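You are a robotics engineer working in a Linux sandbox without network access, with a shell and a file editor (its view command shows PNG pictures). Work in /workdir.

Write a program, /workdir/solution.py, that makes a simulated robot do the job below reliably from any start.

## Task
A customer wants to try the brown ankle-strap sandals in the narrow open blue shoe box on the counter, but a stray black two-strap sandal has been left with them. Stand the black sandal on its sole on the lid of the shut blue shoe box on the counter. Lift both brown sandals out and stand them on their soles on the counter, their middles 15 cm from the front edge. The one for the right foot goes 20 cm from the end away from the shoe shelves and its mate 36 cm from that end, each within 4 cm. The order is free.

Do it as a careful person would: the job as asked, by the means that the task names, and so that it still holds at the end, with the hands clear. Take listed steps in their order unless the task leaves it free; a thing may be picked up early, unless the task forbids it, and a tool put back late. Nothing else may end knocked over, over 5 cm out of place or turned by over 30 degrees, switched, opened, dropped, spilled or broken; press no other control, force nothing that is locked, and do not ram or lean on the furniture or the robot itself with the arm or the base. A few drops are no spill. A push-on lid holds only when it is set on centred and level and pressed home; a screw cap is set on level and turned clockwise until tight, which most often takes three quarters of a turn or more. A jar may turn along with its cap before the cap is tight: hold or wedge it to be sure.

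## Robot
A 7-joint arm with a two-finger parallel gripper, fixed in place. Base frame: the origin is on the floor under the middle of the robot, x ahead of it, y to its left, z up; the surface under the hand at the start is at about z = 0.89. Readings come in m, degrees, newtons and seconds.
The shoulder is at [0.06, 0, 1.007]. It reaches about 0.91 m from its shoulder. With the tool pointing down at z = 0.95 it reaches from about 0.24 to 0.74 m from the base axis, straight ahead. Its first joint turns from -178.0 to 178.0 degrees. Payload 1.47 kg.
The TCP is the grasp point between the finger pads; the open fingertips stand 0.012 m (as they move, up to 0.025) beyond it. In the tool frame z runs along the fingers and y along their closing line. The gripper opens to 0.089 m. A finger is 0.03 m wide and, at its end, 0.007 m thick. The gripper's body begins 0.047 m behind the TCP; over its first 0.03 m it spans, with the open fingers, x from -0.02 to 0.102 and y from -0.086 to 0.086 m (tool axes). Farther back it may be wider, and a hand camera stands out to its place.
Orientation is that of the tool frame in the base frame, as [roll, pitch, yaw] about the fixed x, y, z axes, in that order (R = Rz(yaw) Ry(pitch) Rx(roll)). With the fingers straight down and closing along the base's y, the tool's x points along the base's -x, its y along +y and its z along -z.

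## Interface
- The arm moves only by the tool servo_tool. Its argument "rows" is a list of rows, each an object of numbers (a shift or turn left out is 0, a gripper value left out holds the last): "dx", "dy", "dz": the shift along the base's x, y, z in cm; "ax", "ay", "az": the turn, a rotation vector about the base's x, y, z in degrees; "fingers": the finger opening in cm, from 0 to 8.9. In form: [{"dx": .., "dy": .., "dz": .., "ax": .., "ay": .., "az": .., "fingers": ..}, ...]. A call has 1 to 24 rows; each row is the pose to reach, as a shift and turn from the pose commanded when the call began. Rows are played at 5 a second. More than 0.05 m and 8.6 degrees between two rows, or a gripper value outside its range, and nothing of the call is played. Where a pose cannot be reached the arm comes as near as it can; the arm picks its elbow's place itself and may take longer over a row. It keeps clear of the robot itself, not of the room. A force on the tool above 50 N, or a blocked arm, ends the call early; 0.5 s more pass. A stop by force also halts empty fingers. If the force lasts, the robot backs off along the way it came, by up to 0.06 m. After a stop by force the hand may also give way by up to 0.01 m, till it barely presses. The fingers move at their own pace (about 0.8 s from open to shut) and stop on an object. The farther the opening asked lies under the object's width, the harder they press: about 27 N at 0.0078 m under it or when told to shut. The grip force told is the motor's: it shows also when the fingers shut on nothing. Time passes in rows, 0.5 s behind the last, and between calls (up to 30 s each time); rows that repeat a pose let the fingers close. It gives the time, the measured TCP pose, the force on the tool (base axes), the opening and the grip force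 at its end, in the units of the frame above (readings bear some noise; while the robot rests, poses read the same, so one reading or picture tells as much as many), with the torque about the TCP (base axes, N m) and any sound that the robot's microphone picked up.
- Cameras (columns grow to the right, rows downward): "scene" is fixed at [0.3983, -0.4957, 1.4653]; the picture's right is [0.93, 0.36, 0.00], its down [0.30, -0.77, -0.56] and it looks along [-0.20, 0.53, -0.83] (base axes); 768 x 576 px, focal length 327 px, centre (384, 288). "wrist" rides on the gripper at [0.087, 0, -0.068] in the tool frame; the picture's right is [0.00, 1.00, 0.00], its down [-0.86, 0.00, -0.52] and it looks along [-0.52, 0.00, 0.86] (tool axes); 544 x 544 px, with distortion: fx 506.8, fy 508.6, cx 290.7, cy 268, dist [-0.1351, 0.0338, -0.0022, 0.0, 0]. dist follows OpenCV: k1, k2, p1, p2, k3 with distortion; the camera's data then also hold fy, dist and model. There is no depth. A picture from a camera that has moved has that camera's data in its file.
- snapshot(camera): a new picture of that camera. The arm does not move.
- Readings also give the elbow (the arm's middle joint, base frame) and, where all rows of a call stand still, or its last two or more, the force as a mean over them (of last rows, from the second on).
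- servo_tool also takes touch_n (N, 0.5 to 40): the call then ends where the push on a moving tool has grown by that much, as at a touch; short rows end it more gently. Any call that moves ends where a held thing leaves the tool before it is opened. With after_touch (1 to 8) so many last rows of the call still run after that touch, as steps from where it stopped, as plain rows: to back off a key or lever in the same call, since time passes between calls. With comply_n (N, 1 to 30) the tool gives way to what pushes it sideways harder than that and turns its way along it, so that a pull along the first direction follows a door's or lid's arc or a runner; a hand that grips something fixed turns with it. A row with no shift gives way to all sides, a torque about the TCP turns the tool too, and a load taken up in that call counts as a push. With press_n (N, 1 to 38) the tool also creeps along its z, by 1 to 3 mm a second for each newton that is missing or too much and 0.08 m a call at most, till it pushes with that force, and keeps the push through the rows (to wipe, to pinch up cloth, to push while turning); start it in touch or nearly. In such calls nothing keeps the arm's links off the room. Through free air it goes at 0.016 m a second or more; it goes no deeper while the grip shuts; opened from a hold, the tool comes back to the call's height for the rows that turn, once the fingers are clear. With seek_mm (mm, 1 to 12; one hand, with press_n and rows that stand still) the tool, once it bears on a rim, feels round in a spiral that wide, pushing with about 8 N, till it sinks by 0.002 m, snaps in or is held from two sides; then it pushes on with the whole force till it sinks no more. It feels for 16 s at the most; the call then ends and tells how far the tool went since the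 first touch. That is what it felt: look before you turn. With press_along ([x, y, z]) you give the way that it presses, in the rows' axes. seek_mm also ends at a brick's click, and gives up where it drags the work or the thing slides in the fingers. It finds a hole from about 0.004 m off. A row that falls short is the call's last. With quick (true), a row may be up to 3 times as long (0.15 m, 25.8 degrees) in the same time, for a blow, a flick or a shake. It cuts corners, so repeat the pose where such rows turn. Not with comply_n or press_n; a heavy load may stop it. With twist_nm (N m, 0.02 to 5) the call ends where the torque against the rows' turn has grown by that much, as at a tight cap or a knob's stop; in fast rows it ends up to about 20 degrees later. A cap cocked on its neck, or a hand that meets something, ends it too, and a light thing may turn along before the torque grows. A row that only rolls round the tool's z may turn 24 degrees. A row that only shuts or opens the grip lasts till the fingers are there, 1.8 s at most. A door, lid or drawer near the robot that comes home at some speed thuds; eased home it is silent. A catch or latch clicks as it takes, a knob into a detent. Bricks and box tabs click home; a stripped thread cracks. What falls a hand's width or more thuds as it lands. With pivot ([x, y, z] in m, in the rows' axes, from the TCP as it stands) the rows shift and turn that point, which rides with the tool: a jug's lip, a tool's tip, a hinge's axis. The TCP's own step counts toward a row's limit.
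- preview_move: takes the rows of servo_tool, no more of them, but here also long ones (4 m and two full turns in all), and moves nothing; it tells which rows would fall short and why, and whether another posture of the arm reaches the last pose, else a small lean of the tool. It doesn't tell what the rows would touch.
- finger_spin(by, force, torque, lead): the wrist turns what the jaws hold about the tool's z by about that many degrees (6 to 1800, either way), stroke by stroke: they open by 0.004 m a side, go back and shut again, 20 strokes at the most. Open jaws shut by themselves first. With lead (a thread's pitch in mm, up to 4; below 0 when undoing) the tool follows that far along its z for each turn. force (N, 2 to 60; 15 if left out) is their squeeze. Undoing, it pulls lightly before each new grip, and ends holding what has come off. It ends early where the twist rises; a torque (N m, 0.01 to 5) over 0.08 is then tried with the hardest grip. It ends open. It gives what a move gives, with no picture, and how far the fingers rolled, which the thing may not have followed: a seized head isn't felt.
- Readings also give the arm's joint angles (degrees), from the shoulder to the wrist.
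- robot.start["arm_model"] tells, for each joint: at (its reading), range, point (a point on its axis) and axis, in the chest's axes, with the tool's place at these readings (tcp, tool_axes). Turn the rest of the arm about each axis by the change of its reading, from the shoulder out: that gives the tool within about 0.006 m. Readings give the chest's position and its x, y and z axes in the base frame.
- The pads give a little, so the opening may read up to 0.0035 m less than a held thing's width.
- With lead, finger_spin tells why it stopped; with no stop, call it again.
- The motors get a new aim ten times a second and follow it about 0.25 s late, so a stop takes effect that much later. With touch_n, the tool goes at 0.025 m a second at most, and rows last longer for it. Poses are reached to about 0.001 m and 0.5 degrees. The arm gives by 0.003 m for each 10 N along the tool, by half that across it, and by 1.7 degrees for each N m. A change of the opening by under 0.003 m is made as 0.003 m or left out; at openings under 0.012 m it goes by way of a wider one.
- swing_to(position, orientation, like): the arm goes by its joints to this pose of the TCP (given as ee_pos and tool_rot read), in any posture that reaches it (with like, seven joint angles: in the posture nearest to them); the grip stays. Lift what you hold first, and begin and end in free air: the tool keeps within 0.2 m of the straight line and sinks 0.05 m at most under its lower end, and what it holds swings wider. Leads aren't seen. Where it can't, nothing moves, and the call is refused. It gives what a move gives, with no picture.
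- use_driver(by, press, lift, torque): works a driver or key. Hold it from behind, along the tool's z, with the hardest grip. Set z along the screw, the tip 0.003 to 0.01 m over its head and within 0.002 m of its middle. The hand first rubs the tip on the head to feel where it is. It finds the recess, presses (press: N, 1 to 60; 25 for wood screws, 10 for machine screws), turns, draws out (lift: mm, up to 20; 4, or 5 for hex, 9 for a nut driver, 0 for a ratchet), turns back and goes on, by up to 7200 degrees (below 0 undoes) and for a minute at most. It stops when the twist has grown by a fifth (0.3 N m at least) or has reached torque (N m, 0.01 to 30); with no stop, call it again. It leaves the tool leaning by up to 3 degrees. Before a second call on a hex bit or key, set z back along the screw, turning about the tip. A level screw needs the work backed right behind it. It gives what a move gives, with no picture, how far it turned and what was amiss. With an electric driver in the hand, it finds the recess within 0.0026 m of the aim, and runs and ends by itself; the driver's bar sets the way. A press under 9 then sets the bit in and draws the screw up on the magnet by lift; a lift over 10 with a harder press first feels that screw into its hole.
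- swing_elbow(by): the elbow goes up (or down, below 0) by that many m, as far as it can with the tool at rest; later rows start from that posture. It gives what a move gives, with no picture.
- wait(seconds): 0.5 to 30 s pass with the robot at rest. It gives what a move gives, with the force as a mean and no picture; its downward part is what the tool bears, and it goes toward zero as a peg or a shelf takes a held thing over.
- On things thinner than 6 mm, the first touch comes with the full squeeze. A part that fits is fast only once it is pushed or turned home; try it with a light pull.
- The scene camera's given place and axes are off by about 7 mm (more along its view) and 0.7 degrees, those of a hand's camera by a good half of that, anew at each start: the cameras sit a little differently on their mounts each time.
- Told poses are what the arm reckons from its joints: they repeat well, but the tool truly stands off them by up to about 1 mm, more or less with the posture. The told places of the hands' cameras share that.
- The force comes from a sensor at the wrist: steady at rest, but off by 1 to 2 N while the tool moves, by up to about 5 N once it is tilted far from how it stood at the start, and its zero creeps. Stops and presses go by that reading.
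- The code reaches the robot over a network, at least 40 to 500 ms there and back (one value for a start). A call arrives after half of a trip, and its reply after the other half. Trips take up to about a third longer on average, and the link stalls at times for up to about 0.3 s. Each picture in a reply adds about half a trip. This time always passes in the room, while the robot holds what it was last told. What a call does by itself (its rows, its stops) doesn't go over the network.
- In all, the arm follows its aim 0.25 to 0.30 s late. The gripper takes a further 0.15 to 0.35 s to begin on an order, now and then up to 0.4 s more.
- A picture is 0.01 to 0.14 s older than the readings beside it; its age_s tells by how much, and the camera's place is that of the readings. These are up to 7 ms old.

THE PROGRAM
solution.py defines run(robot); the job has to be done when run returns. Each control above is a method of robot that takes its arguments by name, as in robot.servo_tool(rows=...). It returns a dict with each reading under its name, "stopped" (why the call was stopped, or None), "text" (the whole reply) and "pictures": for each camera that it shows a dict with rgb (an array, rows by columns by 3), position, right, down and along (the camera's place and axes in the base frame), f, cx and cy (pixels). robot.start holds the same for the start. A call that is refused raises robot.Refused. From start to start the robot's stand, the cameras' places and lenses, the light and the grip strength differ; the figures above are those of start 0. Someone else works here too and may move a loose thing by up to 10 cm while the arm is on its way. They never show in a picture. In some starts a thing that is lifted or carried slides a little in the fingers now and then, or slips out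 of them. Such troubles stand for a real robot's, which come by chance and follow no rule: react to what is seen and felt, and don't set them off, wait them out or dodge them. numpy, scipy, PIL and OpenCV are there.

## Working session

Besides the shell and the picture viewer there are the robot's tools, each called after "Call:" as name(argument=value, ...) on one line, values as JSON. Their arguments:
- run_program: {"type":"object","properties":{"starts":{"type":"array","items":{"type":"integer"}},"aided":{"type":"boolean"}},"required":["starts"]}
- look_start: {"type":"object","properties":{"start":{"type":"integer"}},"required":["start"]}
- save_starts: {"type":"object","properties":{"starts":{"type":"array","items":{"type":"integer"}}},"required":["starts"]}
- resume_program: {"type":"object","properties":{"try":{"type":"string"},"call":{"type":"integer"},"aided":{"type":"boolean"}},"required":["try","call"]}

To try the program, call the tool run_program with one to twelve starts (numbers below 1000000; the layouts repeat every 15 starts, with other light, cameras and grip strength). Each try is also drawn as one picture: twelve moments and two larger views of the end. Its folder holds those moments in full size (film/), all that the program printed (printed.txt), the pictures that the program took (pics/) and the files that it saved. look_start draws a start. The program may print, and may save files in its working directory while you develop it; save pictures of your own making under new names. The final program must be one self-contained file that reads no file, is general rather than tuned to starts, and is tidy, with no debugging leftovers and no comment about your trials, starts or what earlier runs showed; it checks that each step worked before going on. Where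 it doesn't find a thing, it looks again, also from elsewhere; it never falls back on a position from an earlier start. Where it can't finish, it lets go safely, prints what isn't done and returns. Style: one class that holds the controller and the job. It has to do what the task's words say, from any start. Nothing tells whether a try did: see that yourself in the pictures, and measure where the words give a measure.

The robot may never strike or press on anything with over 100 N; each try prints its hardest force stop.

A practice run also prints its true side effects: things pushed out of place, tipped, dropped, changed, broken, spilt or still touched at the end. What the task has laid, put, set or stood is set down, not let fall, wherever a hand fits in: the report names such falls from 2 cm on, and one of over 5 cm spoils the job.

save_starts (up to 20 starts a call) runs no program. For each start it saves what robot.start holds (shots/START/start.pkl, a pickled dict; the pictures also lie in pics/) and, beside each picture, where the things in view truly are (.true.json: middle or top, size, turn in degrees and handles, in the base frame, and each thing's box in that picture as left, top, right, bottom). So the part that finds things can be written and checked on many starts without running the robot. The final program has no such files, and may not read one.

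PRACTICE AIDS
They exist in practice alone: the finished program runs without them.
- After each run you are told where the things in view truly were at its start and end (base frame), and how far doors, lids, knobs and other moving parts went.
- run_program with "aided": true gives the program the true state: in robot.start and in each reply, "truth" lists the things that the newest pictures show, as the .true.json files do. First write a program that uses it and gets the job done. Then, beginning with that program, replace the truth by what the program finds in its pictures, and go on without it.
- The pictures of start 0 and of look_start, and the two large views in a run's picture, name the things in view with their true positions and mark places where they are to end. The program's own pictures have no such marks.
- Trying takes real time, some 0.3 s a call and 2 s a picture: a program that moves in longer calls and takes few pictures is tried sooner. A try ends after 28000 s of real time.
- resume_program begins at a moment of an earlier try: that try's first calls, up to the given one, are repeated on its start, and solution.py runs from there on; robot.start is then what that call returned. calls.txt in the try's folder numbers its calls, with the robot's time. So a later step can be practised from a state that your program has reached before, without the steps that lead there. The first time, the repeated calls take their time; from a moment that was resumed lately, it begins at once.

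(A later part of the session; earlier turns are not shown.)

```bash
cd /workdir && ls && cat mk.sh && wc -l sol.py tail.py && ls runs | tail -20
```

```text
base.py
cal.pkl
dev_cal.py
dev_cal2.py
dev_col.py
dev_gmm.py
dev_lab.py
dev_shape.py
e1.py
e2.py
e3.py
e4.py
e5.py
gmm.pkl
hand_eval.py
k1.py
labels.pkl
mk.sh
mkst.py
mont.py
off.py
off2.py
offplan.py
pics
runs
samples.pkl
shape_fit.py
shape_fit2.py
shots
sol.py
solution.py
src
start0
t.py
t2.py
tail.py
v
viz.py
#!/bin/sh
cd /workdir; if [ "$1" = final ]; then cp sol.py solution.py; else cat sol.py tail.py > solution.py; fi; python3 -c "import solution"
 1090 sol.py
   96 tail.py
 1186 total
007_start16
007_start7
007_start8
007_start9
008_start0
008_start1
008_start2
009_start1
010_start17
010_start18
010_start19
010_start20
010_start21
010_start22
011_start17
011_start23
011_start24
011_start25
011_start26
011_start27
```

```bash
cd /workdir && sed -n 1,420p sol.py
```

```text
"""Sort the sandals at the shoe counter.

The hand camera sorts its pixels by material, and models of the boxes and the sandals are fitted to
several such pictures. Each sandal is then looked at, gripped, carried and set down by touch, and
looked at again, until all three stand where they belong. Lengths are in m, poses are 4 x 4 matrices.
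"""
from itertools import accumulate
from types import SimpleNamespace

import cv2
import numpy as np
from scipy.spatial.transform import Rotation

X, Y, Z = np.eye(3)
inv = np.linalg.inv

# The job and the counter, whose wood shows from a little inside its front and its end.
TOP = 0.89
FRONT_TRIM, END_TRIM = 0.035, 0.01
FROM_FRONT = 0.15
FROM_END = {"right": 0.20, "left": 0.36}
MATES = {"right": "left", "left": "right"}
DUTIES = {"black": "the black sandal on the lid of the shut box",
          "right": "the right brown sandal on the counter",
          "left": "the left brown sandal on the counter"}
MOST_TRIES = 6

# Boxes: length, width and height.
BOXES = {"open box": (0.300, 0.146, 0.100), "shut box": (0.307, 0.175, 0.098)}

# Sandals, for the left foot: x runs to the toe, y to the outer side and z up from the sole.
# The outline gives the outer and the inner y in thousandths of the length, at x = -cos(0..180) / 2.
# A strap has its x, width, outer and inner y, rear and front height and skew. The ankle ring has
# its x, half length, half width and height.
SANDALS = {
    "brown": dict(length=0.2475, heel=0.013, sole=0.0085, waist=-0.012,
                  outline=[(0, 50, 90, 105, 115, 126, 143, 158, 148, 124, 70, -12, -58),
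                           (0, -54, -96, -108, -112, -96, -100, -143, -166, -161, -132, -66, -58)],
                  straps=[(0.0615, 0.0365, 0.0352, -0.0408, 0.043, 0.0345, 0.09)],
                  ring=(-0.0775, 0.038, 0.0275, 0.0475)),
    "black": dict(length=0.235, heel=0.014, sole=0.0085, waist=-0.036,
                  outline=[(0, 45, 93, 111, 118, 127, 130, 150, 137, 111, 75, 3, -33),
                           (0, -44, -92, -107, -110, -93, -90, -141, -152, -140, -120, -69, -33)],
                  straps=[(0.0556, 0.0305, 0.0325, -0.0353, 0.0398, 0.0318, 0.085),
                          (0.0058, 0.0346, 0.0333, -0.0225, 0.0494, 0.045, 0.047)],
                  ring=None),
}
BORDER = 0.001  # of the sole round the footbed

# Colours against the counter's wood, as (log brightness, log red/green, log green/blue):
# material, share, mean, spread and correlations.
COLOURS = [
    ("wood", 0.85, (-0.04, 0.00, 0.00), (0.19, 0.020, 0.039), (-0.49, -0.32, 0.53)),
    ("wood", 0.15, (-0.63, 0.05, 0.10), (0.27, 0.036, 0.060), (-0.80, -0.64, 0.74)),
    ("carpet", 0.3, (-0.37, -0.05, -0.05), (0.16, 0.028, 0.033), (-0.23, -0.50, 0.10)),
    ("rust", 0.42, (-0.71, 0.38, 0.62), (0.21, 0.054, 0.150), (-0.75, -0.47, 0.73)),
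    ("rust", 0.58, (-1.69, 0.63, 0.83), (0.31, 0.086, 0.205), (-0.74, 0.35, 0.15)),
    ("tan", 0.72, (-0.50, 0.25, 0.37), (0.19, 0.035, 0.096), (-0.67, -0.48, 0.72)),
    ("tan", 0.28, (-1.43, 0.41, 0.45), (0.42, 0.089, 0.140), (-0.77, -0.18, 0.62)),
    ("brown", 0.58, (-0.90, 0.11, -0.03), (0.32, 0.087, 0.109), (-0.84, -0.80, 0.95)),
    ("brown", 0.42, (-1.56, 0.25, 0.15), (0.29, 0.058, 0.091), (-0.23, 0.02, 0.75)),
    ("black", 1.0, (-1.31, -0.14, -0.32), (0.37, 0.036, 0.038), (-0.45, -0.29, 0.57)),
    ("blue", 0.48, (-0.45, -0.24, -0.48), (0.17, 0.020, 0.030), (0.07, 0.28, 0.44)),
    ("blue", 0.52, (-1.43, -0.14, -0.40), (0.30, 0.060, 0.087), (-0.18, 0.01, 0.83)),
    ("grey", 0.69, (-0.24, -0.16, -0.27), (0.28, 0.018, 0.024), (-0.44, -0.51, 0.42)),
    ("grey", 0.31, (-1.27, -0.09, -0.18), (0.50, 0.034, 0.046), (-0.53, -0.58, 0.64)),
    ("other", 1.0, (-1.00, 0.00, 0.00), (1.00, 0.600, 0.800), (0.00, 0.00, 0.00)),
]
# How much each material speaks for a part of a model. Those not named count -1.
PARTS = {
    "counter": dict(wood=1),
    "card": dict(blue=1, black=0.3, rust=0, tan=0, brown=0, other=-0.5),
    "lining": dict(grey=0.4, rust=0.2, tan=0.2, brown=0.2, black=0, other=0, blue=-0.5),
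    "brown bed": dict(rust=1, tan=0.2, brown=-0.3, other=0),
    "brown strap": dict(brown=1, rust=-0.4, tan=-0.2, black=-0.3, other=0),
    "brown edge": dict(wood=0.1, tan=0.1, brown=0, carpet=0, other=0, rust=-0.3),
    "brown sole": dict(brown=0.6, black=0.2, other=0),
    "black bed": dict(tan=1, rust=0.2, brown=-0.3, other=0),
    "black strap": dict(black=1, brown=-0.2, grey=-0.7, blue=-0.7, other=0),
    "black edge": dict(black=0.5, brown=0.2, grey=-0.2, carpet=0, other=0, tan=-0.5),
    "black sole": dict(black=0.6, brown=0, grey=-0.5, other=0),
}
VOTES = np.float32([[part.get(colour[0], -1) for colour in COLOURS] for part in PARTS.values()])

# Pictures are straightened onto a square of this size and focal length, in pixels.
SIZE, FOCAL = 600, 480.0
# Edges of an open finger that the camera sees: x, y from the pad and z, for both ends, in mm.
FINGER_EDGES = np.array([
    [(13.5, 0, 11.7), (-12.5, 0, 11.5)], [(-13.8, 0, 6.5), (-14.2, 0, -9.5)],
    [(15, 2, 12.2), (15, 7, 12.2)], [(15, 7.8, 10), (15, 8, 2)]]) / 1000
# The hand's body, motor, camera, camera arm and wrist, as lowest and highest corners, in mm.
HAND = np.array([
    [(-36, -52, -160), (36, 52, -47)], [(-68, -18, -122), (-30, 18, -83)],
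    [(78, -17, -98), (113, 17, -64)], [(30, -12, -130), (90, 12, -88)],
    [(-44, -58, -320), (44, 44, -160)]]) / 1000
OPEN = 0.089
PADS = 0.012 * Z  # where the shut fingers bear, from the TCP

ROW_KEYS = ("dx", "dy", "dz", "ax", "ay", "az")
CRUISE = TOP + 0.24  # height from which the empty hand may swing
STAND_OFF = 0.10  # length of the straight approach to a grasp
CELL = 0.004  # grid of the counter's map
AHEAD, ASIDE = (70, 40, 10, -20, -50, -80), (-110, -140, 100, 130)  # directions to look in, in degrees


def unit(vector):
    return np.asarray(vector, float) / np.linalg.norm(vector)


def outward(point):
    """The level direction from the robot's axis to a point."""
    return unit(point * (1, 1, 0))


def frame(origin=(0, 0, 0), turn=(0, 0, 0)):
    """The pose, or stack of poses, with this origin and rotation vector."""
    origin, turn = np.broadcast_arrays(np.array(origin, float), np.array(turn, float))
    pose = np.zeros(origin.shape[:-1] + (4, 4))
    pose[..., :3, :3] = Rotation.from_rotvec(turn.copy()).as_matrix()
    pose[..., :3, 3] = origin
    pose[..., 3, 3] = 1
    return pose


def aimed(origin, z, y):
    """The pose with this z axis and a y axis as near to y as can be."""
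    z, x = unit(z), unit(np.cross(y, z))
    return np.vstack([np.c_[x, np.cross(z, x), z, origin], [0, 0, 0, 1]])


def apply(pose, points):
    return points @ pose[:3, :3].T + pose[:3, 3]


def change(start, end):
    """The shift and the rotation vector that lead from one pose to another."""
    return end[:3, 3] - start[:3, 3], Rotation.from_matrix(end[:3, :3] @ start[:3, :3].T).as_rotvec()


def apart(start, end):
    """The distance and the angle, in degrees, between two poses."""
    shift, turn = change(start, end)
    return np.linalg.norm(shift), np.degrees(np.linalg.norm(turn))


def near(start, end, distance, degrees):
    return bool(np.all(np.array(apart(start, end)) <= (distance, degrees)))


def between(start, end, step, degrees):
    """Evenly spaced poses on the straight way, without the start."""
    shift, turn = change(start, end)
    count = int(max(np.array(apart(start, end)) / (step, degrees))) + 1
    share = np.arange(1, count + 1)[:, None] / count
    return list(frame(start[:3, 3] + share * shift, share * turn) @ frame(-start[:3, 3]) @ start)


def raised(pose, height):
    return frame(Z * max(0, height - pose[2, 3])) @ pose


class SandalJob:
    def __init__(self, robot):
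        self.robot = robot
        self.random = np.random.default_rng(0)
        self.state = robot.start
        self.arm = self.read_arm(robot.start)
        self.mount = inv(self.tool) @ self.camera_of(robot.start["pictures"]["wrist"])
        self.mount_error = np.eye(4)
        self.wood = None
        self.counter = self.inward = None
        self.held = self.hold = None
        self.things = {name: self.new_box(name) for name in BOXES}
        self.things.update(black=self.new_sandal("black", "black", 1),
                           left=self.new_sandal("left", "brown", 1),
                           right=self.new_sandal("right", "brown", -1))
        ticks = np.arange(-0.95, 0.95, CELL)
        self.cells = np.stack(np.broadcast_arrays(ticks[None], ticks[:, None], TOP), -1)
        self.taken = np.zeros(self.cells.shape[:2], bool)
        self.clutter = np.zeros((0, 3))

    # ---------------------------------------------------------------- models

    @staticmethod
    def read_arm(start):
        """The arm's joints in the base frame, with limits that keep off the stops and off a straight elbow."""
        model = start["arm_model"]
        chest = aimed(start["chest position"], start["chest axes"][2], start["chest axes"][1])
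        low, high = np.radians(np.array(model["range"]) + (6, -6)).T
        low[3] = np.radians(20)
        return SimpleNamespace(rest=np.radians(model["at"]), low=low, high=high,
                               points=apply(chest, np.array(model["point"])),
                               axes=np.array([chest[:3, :3] @ unit(axis) for axis in model["axis"]]),
                               tool=chest @ aimed(model["tcp"], model["tool_axes"][2], model["tool_axes"][1]))

    @staticmethod
    def mesh(patches, side=1):
        """Cut (part, grid of points, seen from both sides) patches into small flat pieces."""
        quads, parts, both = [], [], []
        for part, grid, two_sided in patches:
            corners = np.stack([grid[:-1, :-1], grid[1:, :-1], grid[1:, 1:], grid[:-1, 1:]], 2)
            quads.append(corners.reshape(-1, 4, 3)[:, ::side] * (1, side, 1))
            parts += [list(PARTS).index(part)] * len(quads[-1])
            both += [two_sided] * len(quads[-1])
        quads = np.vstack(quads).astype(np.float32)
        areas = np.cross(quads[:, 2] - quads[:, 0], quads[:, 3] - quads[:, 1]) / 2
        return SimpleNamespace(quads=quads, points=quads.mean(1), areas=areas,
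                               parts=np.array(parts), both=np.array(both))

    @staticmethod
    def sheet(first, last, step):
        """The grid of points that spans two lines of points."""
        count = int(np.ceil(np.linalg.norm(last - first, axis=1).max() / step)) + 1
        return np.linspace(first, last, count, axis=1)

    def box_patches(self, name, step):
        length, width, height = BOXES[name]
        corners = np.array([(1, -1, 0), (1, 1, 0), (-1, 1, 0), (-1, -1, 0)]) * (length / 2, width / 2, 0)
        outer = np.vstack([self.sheet(corners[[i - 1]], corners[[i]], step)[0] for i in range(4)])
        inner = outer * (1 - 0.004 / length, 1 - 0.004 / width, 1)
        floor = self.sheet(*[self.sheet(corners[[a]], corners[[b]], step)[0] for a, b in ((3, 0), (2, 1))], step)
        rim, band = height * Z, (height - 0.012) * Z
        patches = [("card", self.sheet(outer, outer + rim, step))]
        if name == "shut box":
            patches += [("card", floor + rim)]
        else:
            patches += [("card", self.sheet(outer + rim, inner + rim, step)),
                        ("card", self.sheet(inner + rim, inner + band, step)),
                        ("lining", self.sheet(inner + band, inner, step)), ("lining", floor + 0.002 * Z)]
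        return [(part, grid, False) for part, grid in patches]

    def sandal_patches(self, kind, step):
        shape = SANDALS[kind]
        even = np.linspace(0, 1, int(shape["length"] / step))
        along = 0.65 * (even - 0.5) - 0.175 * np.cos(np.pi * even)
        phase = np.arccos(np.clip(-2 * along, -1, 1)) / np.pi
        outer, inner = [np.c_[along, np.interp(phase, np.linspace(0, 1, len(y)), y), 0 * along] * shape["length"]
                        for y in np.array(shape["outline"]) / 1000]
        top = np.interp(along, (-0.25, 0.1), (shape["heel"], shape["sole"]))[:, None] * Z
        inset = np.minimum(BORDER, (outer - inner) / 2) * Y
        shorter = (1 - 2 * BORDER / shape["length"], 1, 1)
        bed = (inner + inset + top) * shorter, (outer - inset + top) * shorter
        rings = [np.vstack([a, b[::-1]]) for a, b in ((inner, outer), (inner + top, outer + top), bed)]
        patches = [(kind + " bed", self.sheet(*bed, step), False),
                   (kind + " sole", self.sheet(outer, inner, step), False),
                   (kind + " edge", self.sheet(*rings[:2], step), False),
                   (kind + " edge", self.sheet(*rings[1:], step), False)]
        bands = []
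        arc = np.linspace(0, np.pi, int(0.12 / step))
        for x, width, y_out, y_in, rear, front, skew in shape["straps"]:
            y = (y_out + y_in) / 2 + (y_out - y_in) / 2 * np.sign(np.cos(arc)) * abs(np.cos(arc)) ** 0.85
            rise = abs(np.sin(arc)) ** 0.85
            bands.append([np.c_[x + end * width - skew * y, y, shape["sole"] + (height - shape["sole"]) * rise]
                          for end, height in ((-0.5, rear), (0.5, front))])
        if shape["ring"]:
            x, half_length, half_width, height = shape["ring"]
            arc = np.linspace(0, 2 * np.pi, int(0.22 / step))
            ring = np.c_[x + half_length * np.cos(arc), half_width * np.sin(arc), height + 0 * arc]
            bands.append([ring - 0.0045 * Z, ring + 0.0045 * Z])
            for y in (half_width, -half_width):
                post = np.linspace((x + 0.0115, y, 0.012), (x - 0.0055, y, height), int(0.04 / step) + 1)
                bands.append([post - 0.0055 * X, post + 0.0055 * X])
        return patches + [(kind + " strap", self.sheet(*band, step), True) for band in bands]

    def new_box(self, name):
        fine, medium, coarse = [self.mesh(self.box_patches(name, step)) for step in (0.007, 0.011, 0.025)]
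        return SimpleNamespace(name=name, kind="box", fine=fine, coarse=coarse, pose=None, lost_at=None,
                               corners=np.unique(medium.quads.reshape(-1, 3), axis=0))

    def new_sandal(self, name, kind, side):
        """A sandal for the left foot (side 1) or the right foot (side -1)."""
        fine, coarse = [self.mesh(self.sandal_patches(kind, step), side) for step in (0.004, 0.011)]
        for x, width, *_ in SANDALS[kind]["straps"]:
            covered = (abs(coarse.points[:, 0] - x) < width / 2) & (coarse.parts == list(PARTS).index(kind + " bed"))
            coarse.areas[covered] = 0
        halves = [fine.quads[end * fine.points[:, 0] > 0].reshape(-1, 3) for end in (1, -1)]
        return SimpleNamespace(name=name, kind=kind, side=side, fine=fine, coarse=coarse, pose=None, lost_at=None,
                               misses=[], corners=np.unique(coarse.quads.reshape(-1, 3), axis=0),
                               blocks=np.array([(half.min(0), half.max(0)) for half in halves]))

    @staticmethod
    def fingertip(opening):
        """How far the fingers stand out beyond the TCP."""
        return np.interp(opening, (0.02, 0.04, 0.06, 0.075, OPEN), (0.025, 0.024, 0.021, 0.0174, 0.0123))

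    def fingers(self, opening):
        """Both fingers as blocks: tip, middle and knuckle."""
        pad, tip = opening / 2, self.fingertip(opening)
        blocks = np.array([[(-0.015, pad, tip - 0.012), (0.015, pad + 0.0075, tip)],
                           [(-0.015, pad, tip - 0.038), (0.015, pad + 0.018, tip - 0.012)],
                           [(-0.017, pad, -0.075), (0.017, pad + 0.04, tip - 0.038)]])
        return np.vstack([blocks, np.sort(blocks * (1, -1, 1), axis=1)])

    # ---------------------------------------------------------------- pictures

    @property
    def tool(self):
        turn = Rotation.from_euler("xyz", self.state["tool_rot"], degrees=True)
        return frame(self.state["ee_pos"], turn.as_rotvec())

    @staticmethod
    def camera_of(picture):
        return aimed(picture["position"], picture["along"], picture["down"])

    def snapshot(self):
        """A straightened picture of the hand camera, with the fingers marked as hiding the room."""
        picture = self.robot.snapshot(camera="wrist")["pictures"]["wrist"]
        lens = np.array([[picture["f"], 0, picture["cx"]], [0, picture["fy"], picture["cy"]], [0, 0, 1]])
        ideal = np.array([[FOCAL, 0, SIZE / 2], [0, FOCAL, SIZE / 2], [0, 0, 1]])
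        source = cv2.initUndistortRectifyMap(lens, np.array(picture["dist"], float), None, ideal,
                                             (SIZE, SIZE), cv2.CV_32FC1)
        rgb = cv2.GaussianBlur(picture["rgb"].astype(np.float32), (0, 0), 0.8)
        depth = cv2.remap(np.full(rgb.shape[:2], 9, np.float32), *source, cv2.INTER_NEAREST)
        view = SimpleNamespace(camera=self.camera_of(picture) @ self.mount_error, tool=self.tool, scores=None,
                               rgb=cv2.remap(rgb, *source, cv2.INTER_LINEAR, borderMode=cv2.BORDER_REPLICATE))
        for block in self.fingers(self.state["grip_width"]):
            corners = np.stack(np.meshgrid(*block.T), -1).reshape(-1, 3)
            pixels = self.project(view, apply(view.tool, corners))[0]
            cv2.fillConvexPoly(depth, cv2.convexHull(pixels.astype(np.int32)), 0)
        view.depth = cv2.erode(depth, np.ones((9, 9)), borderValue=0)
        return view

    @staticmethod
    def project(view, points):
        """The pixels and the depths of points."""
        local = apply(inv(view.camera), points).astype(np.float32)
        depth = np.maximum(local[..., 2], 0.01)
        return local[..., :2] / depth[..., None] * FOCAL + SIZE / 2, depth

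    @staticmethod
    def sample(image, pixels):
        pixels = np.asarray(pixels, np.float32)
        return cv2.remap(image, np.atleast_2d(pixels[..., 0]), np.atleast_2d(pixels[..., 1]),
                         cv2.INTER_LINEAR).reshape(pixels.shape[:-1])

    def maximise(self, score, spread, rounds, count):
        """The offset from zero with the best score, by the cross-entropy method."""
        mean, covariance = np.zeros(len(spread)), np.diag(np.square(spread))
        for _ in range(rounds):
            trials = self.random.multivariate_normal(mean, covariance, count, method="eigh")
            trials[0] = mean
            best = trials[np.argsort(-score(trials))[:count // 6]] - mean
            covariance = 0.35 * covariance + 0.65 * best.T @ best / len(best)
            mean = mean + best.mean(0)
        return mean

    def calibrate(self, views):
        """Find how the camera sits on its mount from the outline of the dark, open fingers."""
        image = np.log(np.max([view.rgb.mean(2) for view in views], 0) + 20)
        ends = np.vstack([(FINGER_EDGES + Y * OPEN / 2) * (1, side, 1) for side in (1, -1)])
        points = np.linspace(ends[:, 0], ends[:, 1], 12)[1:-1].reshape(-1, 3)
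        inside = np.sign(points) * Y * (OPEN / 2 + 0.003) - 0.005 * Z
        further = points + np.tile(ends[:, 1] - ends[:, 0], (10, 1)) / 100
        view = views[0]
        here, there, inside = [self.project(view, apply(view.tool, p))[0] for p in (points, further, inside)]
        normal = (there - here)[:, ::-1] * (-1, 1)
        normal *= np.sign(np.sum(normal * (here - inside), 1))[:, None] / np.hypot(*normal.T)[:, None]
        local = np.c_[apply(inv(view.camera) @ view.tool, points), np.ones(len(points))]
        error, spread = np.zeros(6), np.array([0.003] * 3 + [0.005] * 3)
        for blur in (8, 3, 1):
            soft = cv2.GaussianBlur(image, (0, 0), blur)

            def score(trials):
                trials = trials + error
                seen = local @ inv(frame(trials[:, :3], trials[:, 3:])).transpose(0, 2, 1)
                pixels = seen[..., :2] / seen[..., 2:3] * FOCAL + SIZE / 2
                step = self.sample(soft, pixels + blur * normal) - self.sample(soft, pixels - blur * normal)
                return step.mean(1) - 0.003 * np.sum((trials / spread) ** 2, 1)

            error = error + self.maximise(score, spread * blur / 8, 25, 120)
        error = frame(error[:3], error[3:])
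        self.mount_error = self.mount_error @ error
        for view in views:
            view.camera = view.camera @ error

    def tones(self, rgb):
        red, green, blue = np.moveaxis(np.log((rgb + 3) / (self.wood + 3)), -1, 0)
        return np.stack([(red + green + blue) / 3, red - green, green - blue], -1)

    def measure_wood(self, views):
        """The counter is the warmest large area in sight; its colour tells the light."""
        pixels = np.vstack([view.rgb[::4, ::4][view.depth[::4, ::4] > 0] for view in views])
        warmth = pixels[:, 0] - pixels[:, 2]
        low, high = np.percentile(warmth, (88, 95))
        self.wood = np.median(pixels[(warmth >= low) & (warmth <= high)], 0)
        for _ in range(3):
            self.wood = np.median(pixels[(abs(self.tones(pixels)) < (0.25, 0.03, 0.06)).all(1)], 0)

    def scores(self, view):
        """For each part of the models, a picture of how well each pixel suits it."""
        if view.scores is None:
            tones = self.tones(view.rgb).reshape(-1, 3).T
            chances = []
            for _, share, mean, spread, (a, b, c) in COLOURS:
                covariance = np.array([[1, a, b], [a, 1, c], [b, c, 1]]) * np.outer(spread, spread)
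                whiten = inv(np.linalg.cholesky(covariance)).astype(np.float32)
                off = np.square(whiten @ (tones - np.float32(mean)[:, None])).sum(0)
                chances.append(share * np.linalg.det(whiten) / np.square(np.square(1 + off / 5)))
            view.scores = (VOTES @ np.array(chances) / sum(chances)).reshape(-1, SIZE, SIZE)
        return view.scores

    def render(self, view, thing, pose):
        """The depth picture of a thing."""
        mesh, image = thing.fine, np.full((SIZE, SIZE), 9, np.float32)
        facing = np.sum((apply(inv(pose), view.camera[:3, 3]) - mesh.points) * mesh.areas, 1) > 0
        pixels, depths = self.project(view, apply(pose, mesh.quads[facing | mesh.both]))
        keep = (depths.min(1) > 0.02) & (abs(pixels.mean(1) - SIZE / 2).max(1) < 0.6 * SIZE)
        corners, depths = np.round(pixels[keep] * 16).astype(np.int32), depths[keep].mean(1)
        for i in np.argsort(-depths):
            cv2.fillConvexPoly(image, corners[i], float(depths[i]), shift=4)
        return image

    def known(self, but=None):
        return [thing for name, thing in self.things.items() if thing.pose is not None and name != but]

    def clear_sight(self, view, name):
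        """How far each pixel sees past the other things. Pixels of other sandals are spoken for."""
        depth = view.depth
        for other in self.known(but=name):
            image = self.render(view, other, other.pose)
```

```bash
cd /workdir && sed -n 420,780p sol.py
```

```text
            image = self.render(view, other, other.pose)
            depth = np.minimum(depth, image) if other.kind == "box" else depth * (image > 8)
        return depth

    # ---------------------------------------------------------------- fitting

    def match(self, mesh, poses, views, sights, shown=None):
        """For each pose, the pixels that speak for it less those against it, and the most there could be."""
        total, most = np.zeros(len(poses)), np.zeros(len(poses))
        for i, (view, sight) in enumerate(zip(views, sights)):
            keep = slice(None) if shown is None else shown[i]
            points, areas, parts = mesh.points[keep], mesh.areas[keep], mesh.parts[keep]
            if len(points) == 0:
                continue
            local = (inv(view.camera) @ poses).astype(np.float32)
            x, y, depth = np.moveaxis(local[:, :3, :3] @ points.T + local[:, :3, 3:], 1, 0)
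            facing = inv(local)[:, :3, 3] @ areas.T - np.sum(points * areas, 1)
            scale = FOCAL / np.maximum(depth, 0.02)
            column, row = [np.clip(value * scale + SIZE / 2, 0, SIZE - 1) for value in (x, y)]
            pixels = np.maximum(facing, -facing * mesh.both[keep]) * scale * scale * scale / FOCAL
            pixels *= (depth > 0.02) & (depth < cv2.remap(sight, column, row, cv2.INTER_NEAREST) + 0.008)
            votes = cv2.remap(self.scores(view).reshape(-1, SIZE), column, row + np.float32(parts * SIZE),
                              cv2.INTER_LINEAR)
            total += np.sum(pixels * votes, 1)
            most += pixels @ VOTES.max(1)[parts]
        return total, most

    def unhidden(self, thing, pose, views):
        """For each view, the pieces of a thing that it doesn't hide itself."""
        shown = []
        for view in views:
            pixels, depths = self.project(view, apply(pose, thing.fine.points))
            nearest = cv2.dilate(self.render(view, thing, pose), np.ones((3, 3)))
            shown.append(depths < self.sample(nearest, pixels) + 0.004)
        return shown

    def judge(self, thing, pose, views, sights):
        """The fit at a pose, with its score in pixels and as a share of a perfect score."""
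        total, most = self.match(thing.fine, pose[None], views, sights, self.unhidden(thing, pose, views))
        quality = total[0] / (most[0] + 500)
        return SimpleNamespace(thing=thing, pose=pose, score=total[0], seen=most[0], quality=quality,
                               good=total[0] > 4000 and quality > (0.25 if thing.kind == "box" else 0.4))

    def improve(self, thing, mesh, pose, views, sights, size):
        """Climb to the best pose within about size of this one. What is held turns rather than shifts."""
        if thing is self.held:
            pivot, spread, drag = self.tool @ frame(PADS), (0.7, 0.3, 0.7, 3, 25, 3), 5
        else:
            pivot, spread, drag = pose, (1, 1, 0, 0, 0, 7) if thing.kind == "box" else (1, 1, 1, 22, 9, 9), 0
        shown = self.unhidden(thing, pose, views) if mesh is thing.fine else None
        anchor = (inv(thing.pose if drag else pose) @ pivot)[:, 3]

        def moved(trials):
            return pivot @ frame(trials[..., :3], trials[..., 3:]) @ inv(pivot) @ pose

        def score(trials):
            poses = moved(trials)
            total, most = self.match(mesh, poses, views, sights, shown)
            return total - drag * most * np.linalg.norm(poses @ anchor - pivot[:, 3], axis=1)

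        return moved(self.maximise(score, size * np.array(spread), 13, 60))

    def refine(self, thing, pose, views, sights):
        """The best fit near a pose."""
        for _ in range(5):
            before, pose = pose, self.improve(thing, thing.fine, pose, views, sights, 0.004)
            if near(before, pose, 0.003, 2.5):
                break
        return self.judge(thing, self.improve(thing, thing.fine, pose, views, sights, 0.0015), views, sights)

    def guesses(self, thing, view, sight, count):
        """Likely poses on the counter that put some piece of the thing on some pixel of that piece's colour."""
        mesh = thing.coarse
        used = np.isin(np.arange(len(PARTS)), mesh.parts)[:, None, None]
        found = np.argwhere(used & (self.scores(view)[:, ::3, ::3] > 0.5) & (sight[::3, ::3] > 0))
        if len(found) < 20:
            return np.zeros((0, 4, 4))
        parts, rows, columns = self.random.choice(found, count).T
        pieces = np.zeros(count, int)
        for part in np.unique(parts):
            pieces[parts == part] = self.random.choice(np.flatnonzero(mesh.parts == part), np.sum(parts == part))
        poses, support = frame(turn=self.random.uniform(0, 2 * np.pi, (count, 1)) * Z), 0
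        if thing.kind != "box":
            roll = self.random.choice((0, 0, 1, -1, 2), count) * np.pi / 2 + self.random.normal(0, 0.15, count)
            pitch = self.random.normal(0, 1, count) * self.random.choice((0.03, 0.3), count)
            poses = poses @ frame(turn=pitch[:, None] * Y) @ frame(turn=roll[:, None] * X)
            support = self.random.choice((0, 0, 0.05, 0.1), count)
        offsets = np.einsum("nij,nj->ni", poses[:, :3, :3], mesh.points[pieces])
        heights = TOP + support - (poses[:, 2, :3] @ thing.corners.T).min(1) + offsets[:, 2]
        rays = np.c_[3 * columns - SIZE / 2, 3 * rows - SIZE / 2, np.full(count, FOCAL)] @ view.camera[:3, :3].T
        eye = view.camera[:3, 3]
        poses[:, :3, 3] = eye + rays * ((heights - eye[2]) / np.minimum(rays[:, 2], -1))[:, None] - offsets
        return poses[self.on_counter(poses[:, :3, 3], -0.03)]

    def search(self, thing, views, sights):
        """The best fit of a thing anywhere in these views, or None."""
        count = (2000 if thing.kind == "box" else 15000) // len(views)
        poses = np.vstack([self.guesses(thing, view, sight, count) for view, sight in zip(views, sights)])
        if len(poses) == 0:
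            return None
        totals = np.concatenate([self.match(thing.coarse, batch, views, sights)[0]
                                 for batch in np.array_split(poses, len(poses) // 300 + 1)])
        seeds, most = [], 4 if thing.kind == "box" else 12
        for pose in poses[np.argsort(-totals)[:300]]:
            if len(seeds) < most and not any(near(pose, seed, 0.04, 30) for seed in seeds):
                seeds.append(pose)
        rough = [self.improve(thing, thing.coarse, seed, views, sights, 0.012) for seed in seeds]
        rough += [] if thing.pose is None else [thing.pose]
        rough.sort(key=lambda pose: -self.judge(thing, pose, views, sights).score)
        return max((self.refine(thing, pose, views, sights) for pose in rough[:2]), key=lambda fit: fit.score)

    def recognise(self, name, views):
        """Find a thing in these views and note its pose. A sandal's outline tells which foot it is for."""
        for _ in range(2 if views else 0):
            thing, sights = self.things[name], [self.clear_sight(view, name) for view in views]
            fit = self.search(thing, views, sights)
            if fit is None or not fit.good:
                return False
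            if thing.kind != "box":
                mate = self.things[MATES[name]] if name in MATES else self.new_sandal(name, thing.kind, -thing.side)
                mirrored = self.refine(mate, fit.pose, views, sights)
                fit = mirrored if mirrored.score > 1.04 * fit.score else fit
            thing.pose = None
            self.things[fit.thing.name], fit.thing.pose = fit.thing, fit.pose
            if fit.thing.name == name:
                return True
        return False

    # ---------------------------------------------------------------- the counter

    def top_view(self, views, sights, part):
        """For each cell of the counter's plane, whether it was seen and whether it looked like this part."""
        seen, alike = False, False
        for view, sight in zip(views, sights):
            pixels, depths = self.project(view, self.cells)
            visible = self.sample(cv2.erode(sight, np.ones((7, 7))), pixels) > depths + 0.01
            votes = self.sample(self.scores(view)[list(PARTS).index(part)], pixels)
            seen, alike = seen | visible, alike | (visible & (votes > 0.2))
        return seen, alike

    @staticmethod
    def without_specks(mask):
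        return cv2.morphologyEx(mask.astype(np.uint8), cv2.MORPH_OPEN, np.ones((4, 4))) > 0

    def find_counter(self, views):
        """Put the counter's frame on the front corner that is in reach, with y pointing to the back.

        The far end, at the shoe shelves, is out of reach, so this is the end that the job measures from.
        """
        sights = [view.depth for view in views]
        seen, wood = self.top_view(views, sights, "counter")
        card, wood = self.top_view(views, sights, "card")[1], self.without_specks(wood)
        points = self.cells[wood]
        if len(points) < 2000:
            return False
        longest, edge = 0, None
        for pose in frame(TOP * Z, np.radians(np.arange(0, 360, 0.5))[:, None] * Z):
            depths = points @ pose[:3, 1]
            front = np.percentile(depths, 0.2)
            length = np.sum(depths < front + 2 * CELL)
            if front > 0.05 and length > longest:
                longest, edge = length, pose @ frame((front - CELL - FRONT_TRIM) * Y)
        if edge is None:
            return False
        along, depth, _ = np.moveaxis(apply(inv(edge), self.cells), -1, 0)
        strip = (depth > FRONT_TRIM + 0.02) & (depth < 0.25)
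        end, inward = max((np.percentile(inward * along[wood], 0.2) - CELL, inward) for inward in (1, -1))
        inside, outside = [strip & (abs(inward * along - end - offset) < 0.015) for offset in (0.025, -0.025)]
        if end < -0.7 or np.mean(wood[inside]) < 0.7 or np.mean((seen & ~card)[outside]) < 0.5:
            return False
        self.counter, self.inward = edge @ frame(inward * (end - END_TRIM) * X), inward
        return True

    def on_counter(self, points, margin):
        local = apply(inv(self.counter), points)
        return (local[..., 0] * self.inward > margin) & (local[..., 1] > margin)

    def note_clutter(self, views):
        """Whatever is neither bare wood nor a known thing is something else that lies on the counter."""
        seen, wood = self.top_view(views, [self.clear_sight(view, None) for view in views], "counter")
        self.taken = np.where(seen, ~wood, self.taken) & self.on_counter(self.cells, FRONT_TRIM + 0.01)
        self.clutter = self.cells[::2, ::2][self.without_specks(self.taken)[::2, ::2]] + 0.025 * Z

    # ---------------------------------------------------------------- the arm

    def move(self, poses, opening=None, **options):
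        """Take the tool through closely spaced poses. True if it got to the last."""
        for first in range(0, len(poses), 24):
            part, rows = poses[first:first + 24], []
            for pose in part:
                shift, turn = change(self.tool, pose)
                rows.append(dict(zip(ROW_KEYS, np.r_[100 * shift, np.degrees(turn)].tolist())))
            if opening is not None:
                rows[0]["fingers"] = 100 * opening
            self.state = self.robot.servo_tool(rows=rows, **options)
            if self.state["stopped"] or not near(self.tool, part[-1], 0.006, 3):
                return False
        return True

    def move_by_way_of(self, corners, step=0.04, **options):
        """Take the tool on straight lines through these poses."""
        corners = [self.tool, *corners]
        return self.move([pose for start, end in zip(corners, corners[1:]) for pose in between(start, end, step, 7)],
                         **options)

    def feel_toward(self, pose, force=4):
        """Go slowly toward a pose, and stop at a touch."""
        self.move_by_way_of([pose], step=0.005, touch_n=force)

    def set_fingers(self, opening):
        self.move([self.tool], opening)

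    def above(self, pose):
        """The pose at cruising height over this one, drawn in toward the robot as far as its reach asks."""
        for inward in (0, 0.04, 0.08):
            high = frame(-inward * outward(pose[:3, 3])) @ raised(pose, CRUISE)
            if self.posture([high]) is not None:
                return high
        return raised(pose, CRUISE)

    def rise(self):
        """Take the empty hand up above everything and open it."""
        if self.tool[2, 3] < CRUISE - 0.01:
            self.move_by_way_of([self.above(self.tool)])
        if self.state["grip_width"] < OPEN - 0.004:
            self.set_fingers(OPEN)

    def swing(self, pose, joints):
        """Take the empty hand to a pose in free air, in this posture."""
        self.rise()
        angles = Rotation.from_matrix(pose[:3, :3]).as_euler("xyz", degrees=True)
        try:
            self.state = self.robot.swing_to(position=pose[:3, 3].tolist(), orientation=angles.tolist(),
                                             like=np.degrees(joints).tolist())
        except self.robot.Refused:
            return False
        return near(self.tool, pose, 0.01, 4)

    def solve(self, pose, joints):
        """Joint angles near the given ones that reach a pose with room to spare, or None."""
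        arm = self.arm
        middle, half = (arm.high + arm.low) / 2, (arm.high - arm.low) / 2
        for step in range(40):
            turns = frame(turn=arm.axes * (joints - arm.rest)[:, None])
            turns[:, :3, 3] = arm.points - np.einsum("nij,nj->ni", turns[:, :3, :3], arm.points)
            chain = np.array(list(accumulate(turns, np.matmul)))
            tool = chain[-1] @ arm.tool
            shift, turn = change(tool, pose)
            error = np.r_[shift, 0.3 * turn]
            if step > 4 and np.linalg.norm(error) < 0.001:
                return joints
            axes = np.einsum("nij,nj->ni", chain[:, :3, :3], arm.axes)
            points = np.einsum("nij,nj->ni", chain[:, :3, :3], arm.points) + chain[:, :3, 3]
            jacobian = np.r_[np.cross(axes, tool[:3, 3] - points).T, 0.3 * axes.T]
            inverse = jacobian.T @ inv(jacobian @ jacobian.T + 1e-4 * np.eye(6))
            ease = -0.15 * ((joints - middle) / half) ** 3 - 0.1 * joints * (np.arange(7) == 2)
            move = inverse @ error + (step < 25) * (ease - inverse @ jacobian @ ease)
            joints = np.clip(joints + move / max(1, abs(move).max() / 0.4), arm.low, arm.high)
        return None

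    def can_follow(self, poses, joints):
        """Whether the arm gets through these poses from this posture without a jump."""
        for pose in poses:
            before, joints = joints, self.solve(pose, joints)
            if joints is None or abs(joints - before).max() > 1.2:
                return False
        return True

    def posture(self, poses):
        """Joint angles at the first pose, with the elbow up, from which the arm gets through the others."""
        azimuth = np.arctan2(poses[0][1, 3], poses[0][0, 3])
        for wrist in ((0, 70, 0), (0, 70, 120), (0, 70, -120), (90, 50, -90), (-90, 50, 90)):
            joints = self.solve(poses[0], np.r_[azimuth, np.radians((0, 0, 80, *wrist))])
            if joints is not None and abs(joints[2]) < 1.2 and self.can_follow(poses[1:], joints):
                return joints
        return None

    # ---------------------------------------------------------------- looking

    def look(self, target, along, distance):
        """A view of a point in this direction and from this distance, or None if the arm can't get there."""
        camera = aimed(target - distance * unit(along), along, -outward(target))
        pose = raised(camera @ inv(self.mount), CRUISE)
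        joints = self.posture([pose])
        return self.snapshot() if joints is not None and self.swing(pose, joints) else None

    def sweep(self, azimuths):
        """Views from high up in these directions. Once the counter is known, only those that show it."""
        views = []
        for azimuth in np.radians(azimuths):
            way = np.array([np.cos(azimuth), np.sin(azimuth), 0])
            if self.counter is None or self.on_counter(0.6 * way, -0.1):
                views.append(self.look(0.6 * way + TOP * Z, 0.25 * way - Z, 0.54))
        return [view for view in views if view]

    def look_round(self, pose):
        """Close views of a thing at this pose: from one side, from above and from the other side."""
        target, across = pose[:3, 3] + 0.02 * Z, unit(np.cross(Z, pose[:3, 0]))
        views = []
        for lean in (-0.5, 0, 0.5):
            tried = (self.look(target, lean * across + tilt * outward(target) - Z, 0.36) for tilt in (0, 0.3, 0.6, -0.3))
            views.append(next(filter(None, tried), None))
        return [view for view in views if view]

    def survey(self):
        """Learn the camera's mount and the light, and find the counter and both boxes."""
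        views = self.sweep(AHEAD)
        if not views:
            return False
        self.calibrate(views)
        self.measure_wood(views)
        for more in ((), ASIDE, np.add(AHEAD, 15)):
            views += self.sweep(more)
            if self.find_counter(views) and all([self.recognise(name, views) for name in reversed(BOXES)]):
                return True
        return False

    def inspect(self, name, expected):
        """Find a thing, and its neighbours anew, from close by a pose. If it lies off to a side, look again."""
        for _ in range(2):
            views = self.look_round(expected)
            for other in self.known(but=name):
                if near(other.pose, expected, 0.125, 180):
                    self.recognise(other.name, views)
            if not self.recognise(name, views):
                return False
            if name in MATES and self.things[MATES[name]].pose is None:
                self.recognise(MATES[name], views)
            self.note_clutter(views)
            before, expected = expected, self.things[name].pose
            if near(before, expected, 0.13, 180):
                break
        return True

    def locate(self, name):
        """Find a thing: where it was last, else in the open box, else anywhere on the counter."""
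        thing = self.things[name]
        places = (thing.pose, thing.lost_at, self.things["open box"].pose)
        if self.inspect(name, next(pose for pose in places if pose is not None)):
            return True
        for azimuths in (AHEAD, np.add(AHEAD, 15)):
            if self.recognise(name, self.sweep(azimuths)) and self.inspect(name, self.things[name].pose):
                return True
        self.things[name].pose = None
        return False

    def still_there(self, sandal):
        """Whether a picture from here shows the sandal where it is believed to be."""
        view = self.snapshot()
        sights = [self.clear_sight(view, sandal.name)]
        old, new = self.judge(sandal, sandal.pose, [view], sights), self.refine(sandal, sandal.pose, [view], sights)
        return old.good and (old.score > 0.85 * new.score or near(old.pose, new.pose, 0.009, 12))

    # ---------------------------------------------------------------- planning

    @staticmethod
    def distance(blocks, pose, points):
        """The least distance from blocks at a pose to these points."""
        local = apply(inv(pose), points).astype(np.float32).T.copy()
        blocks = blocks.astype(np.float32)[..., None]
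        outside = np.maximum(np.maximum(blocks[:, 0] - local, local - blocks[:, 1]), 0)
```

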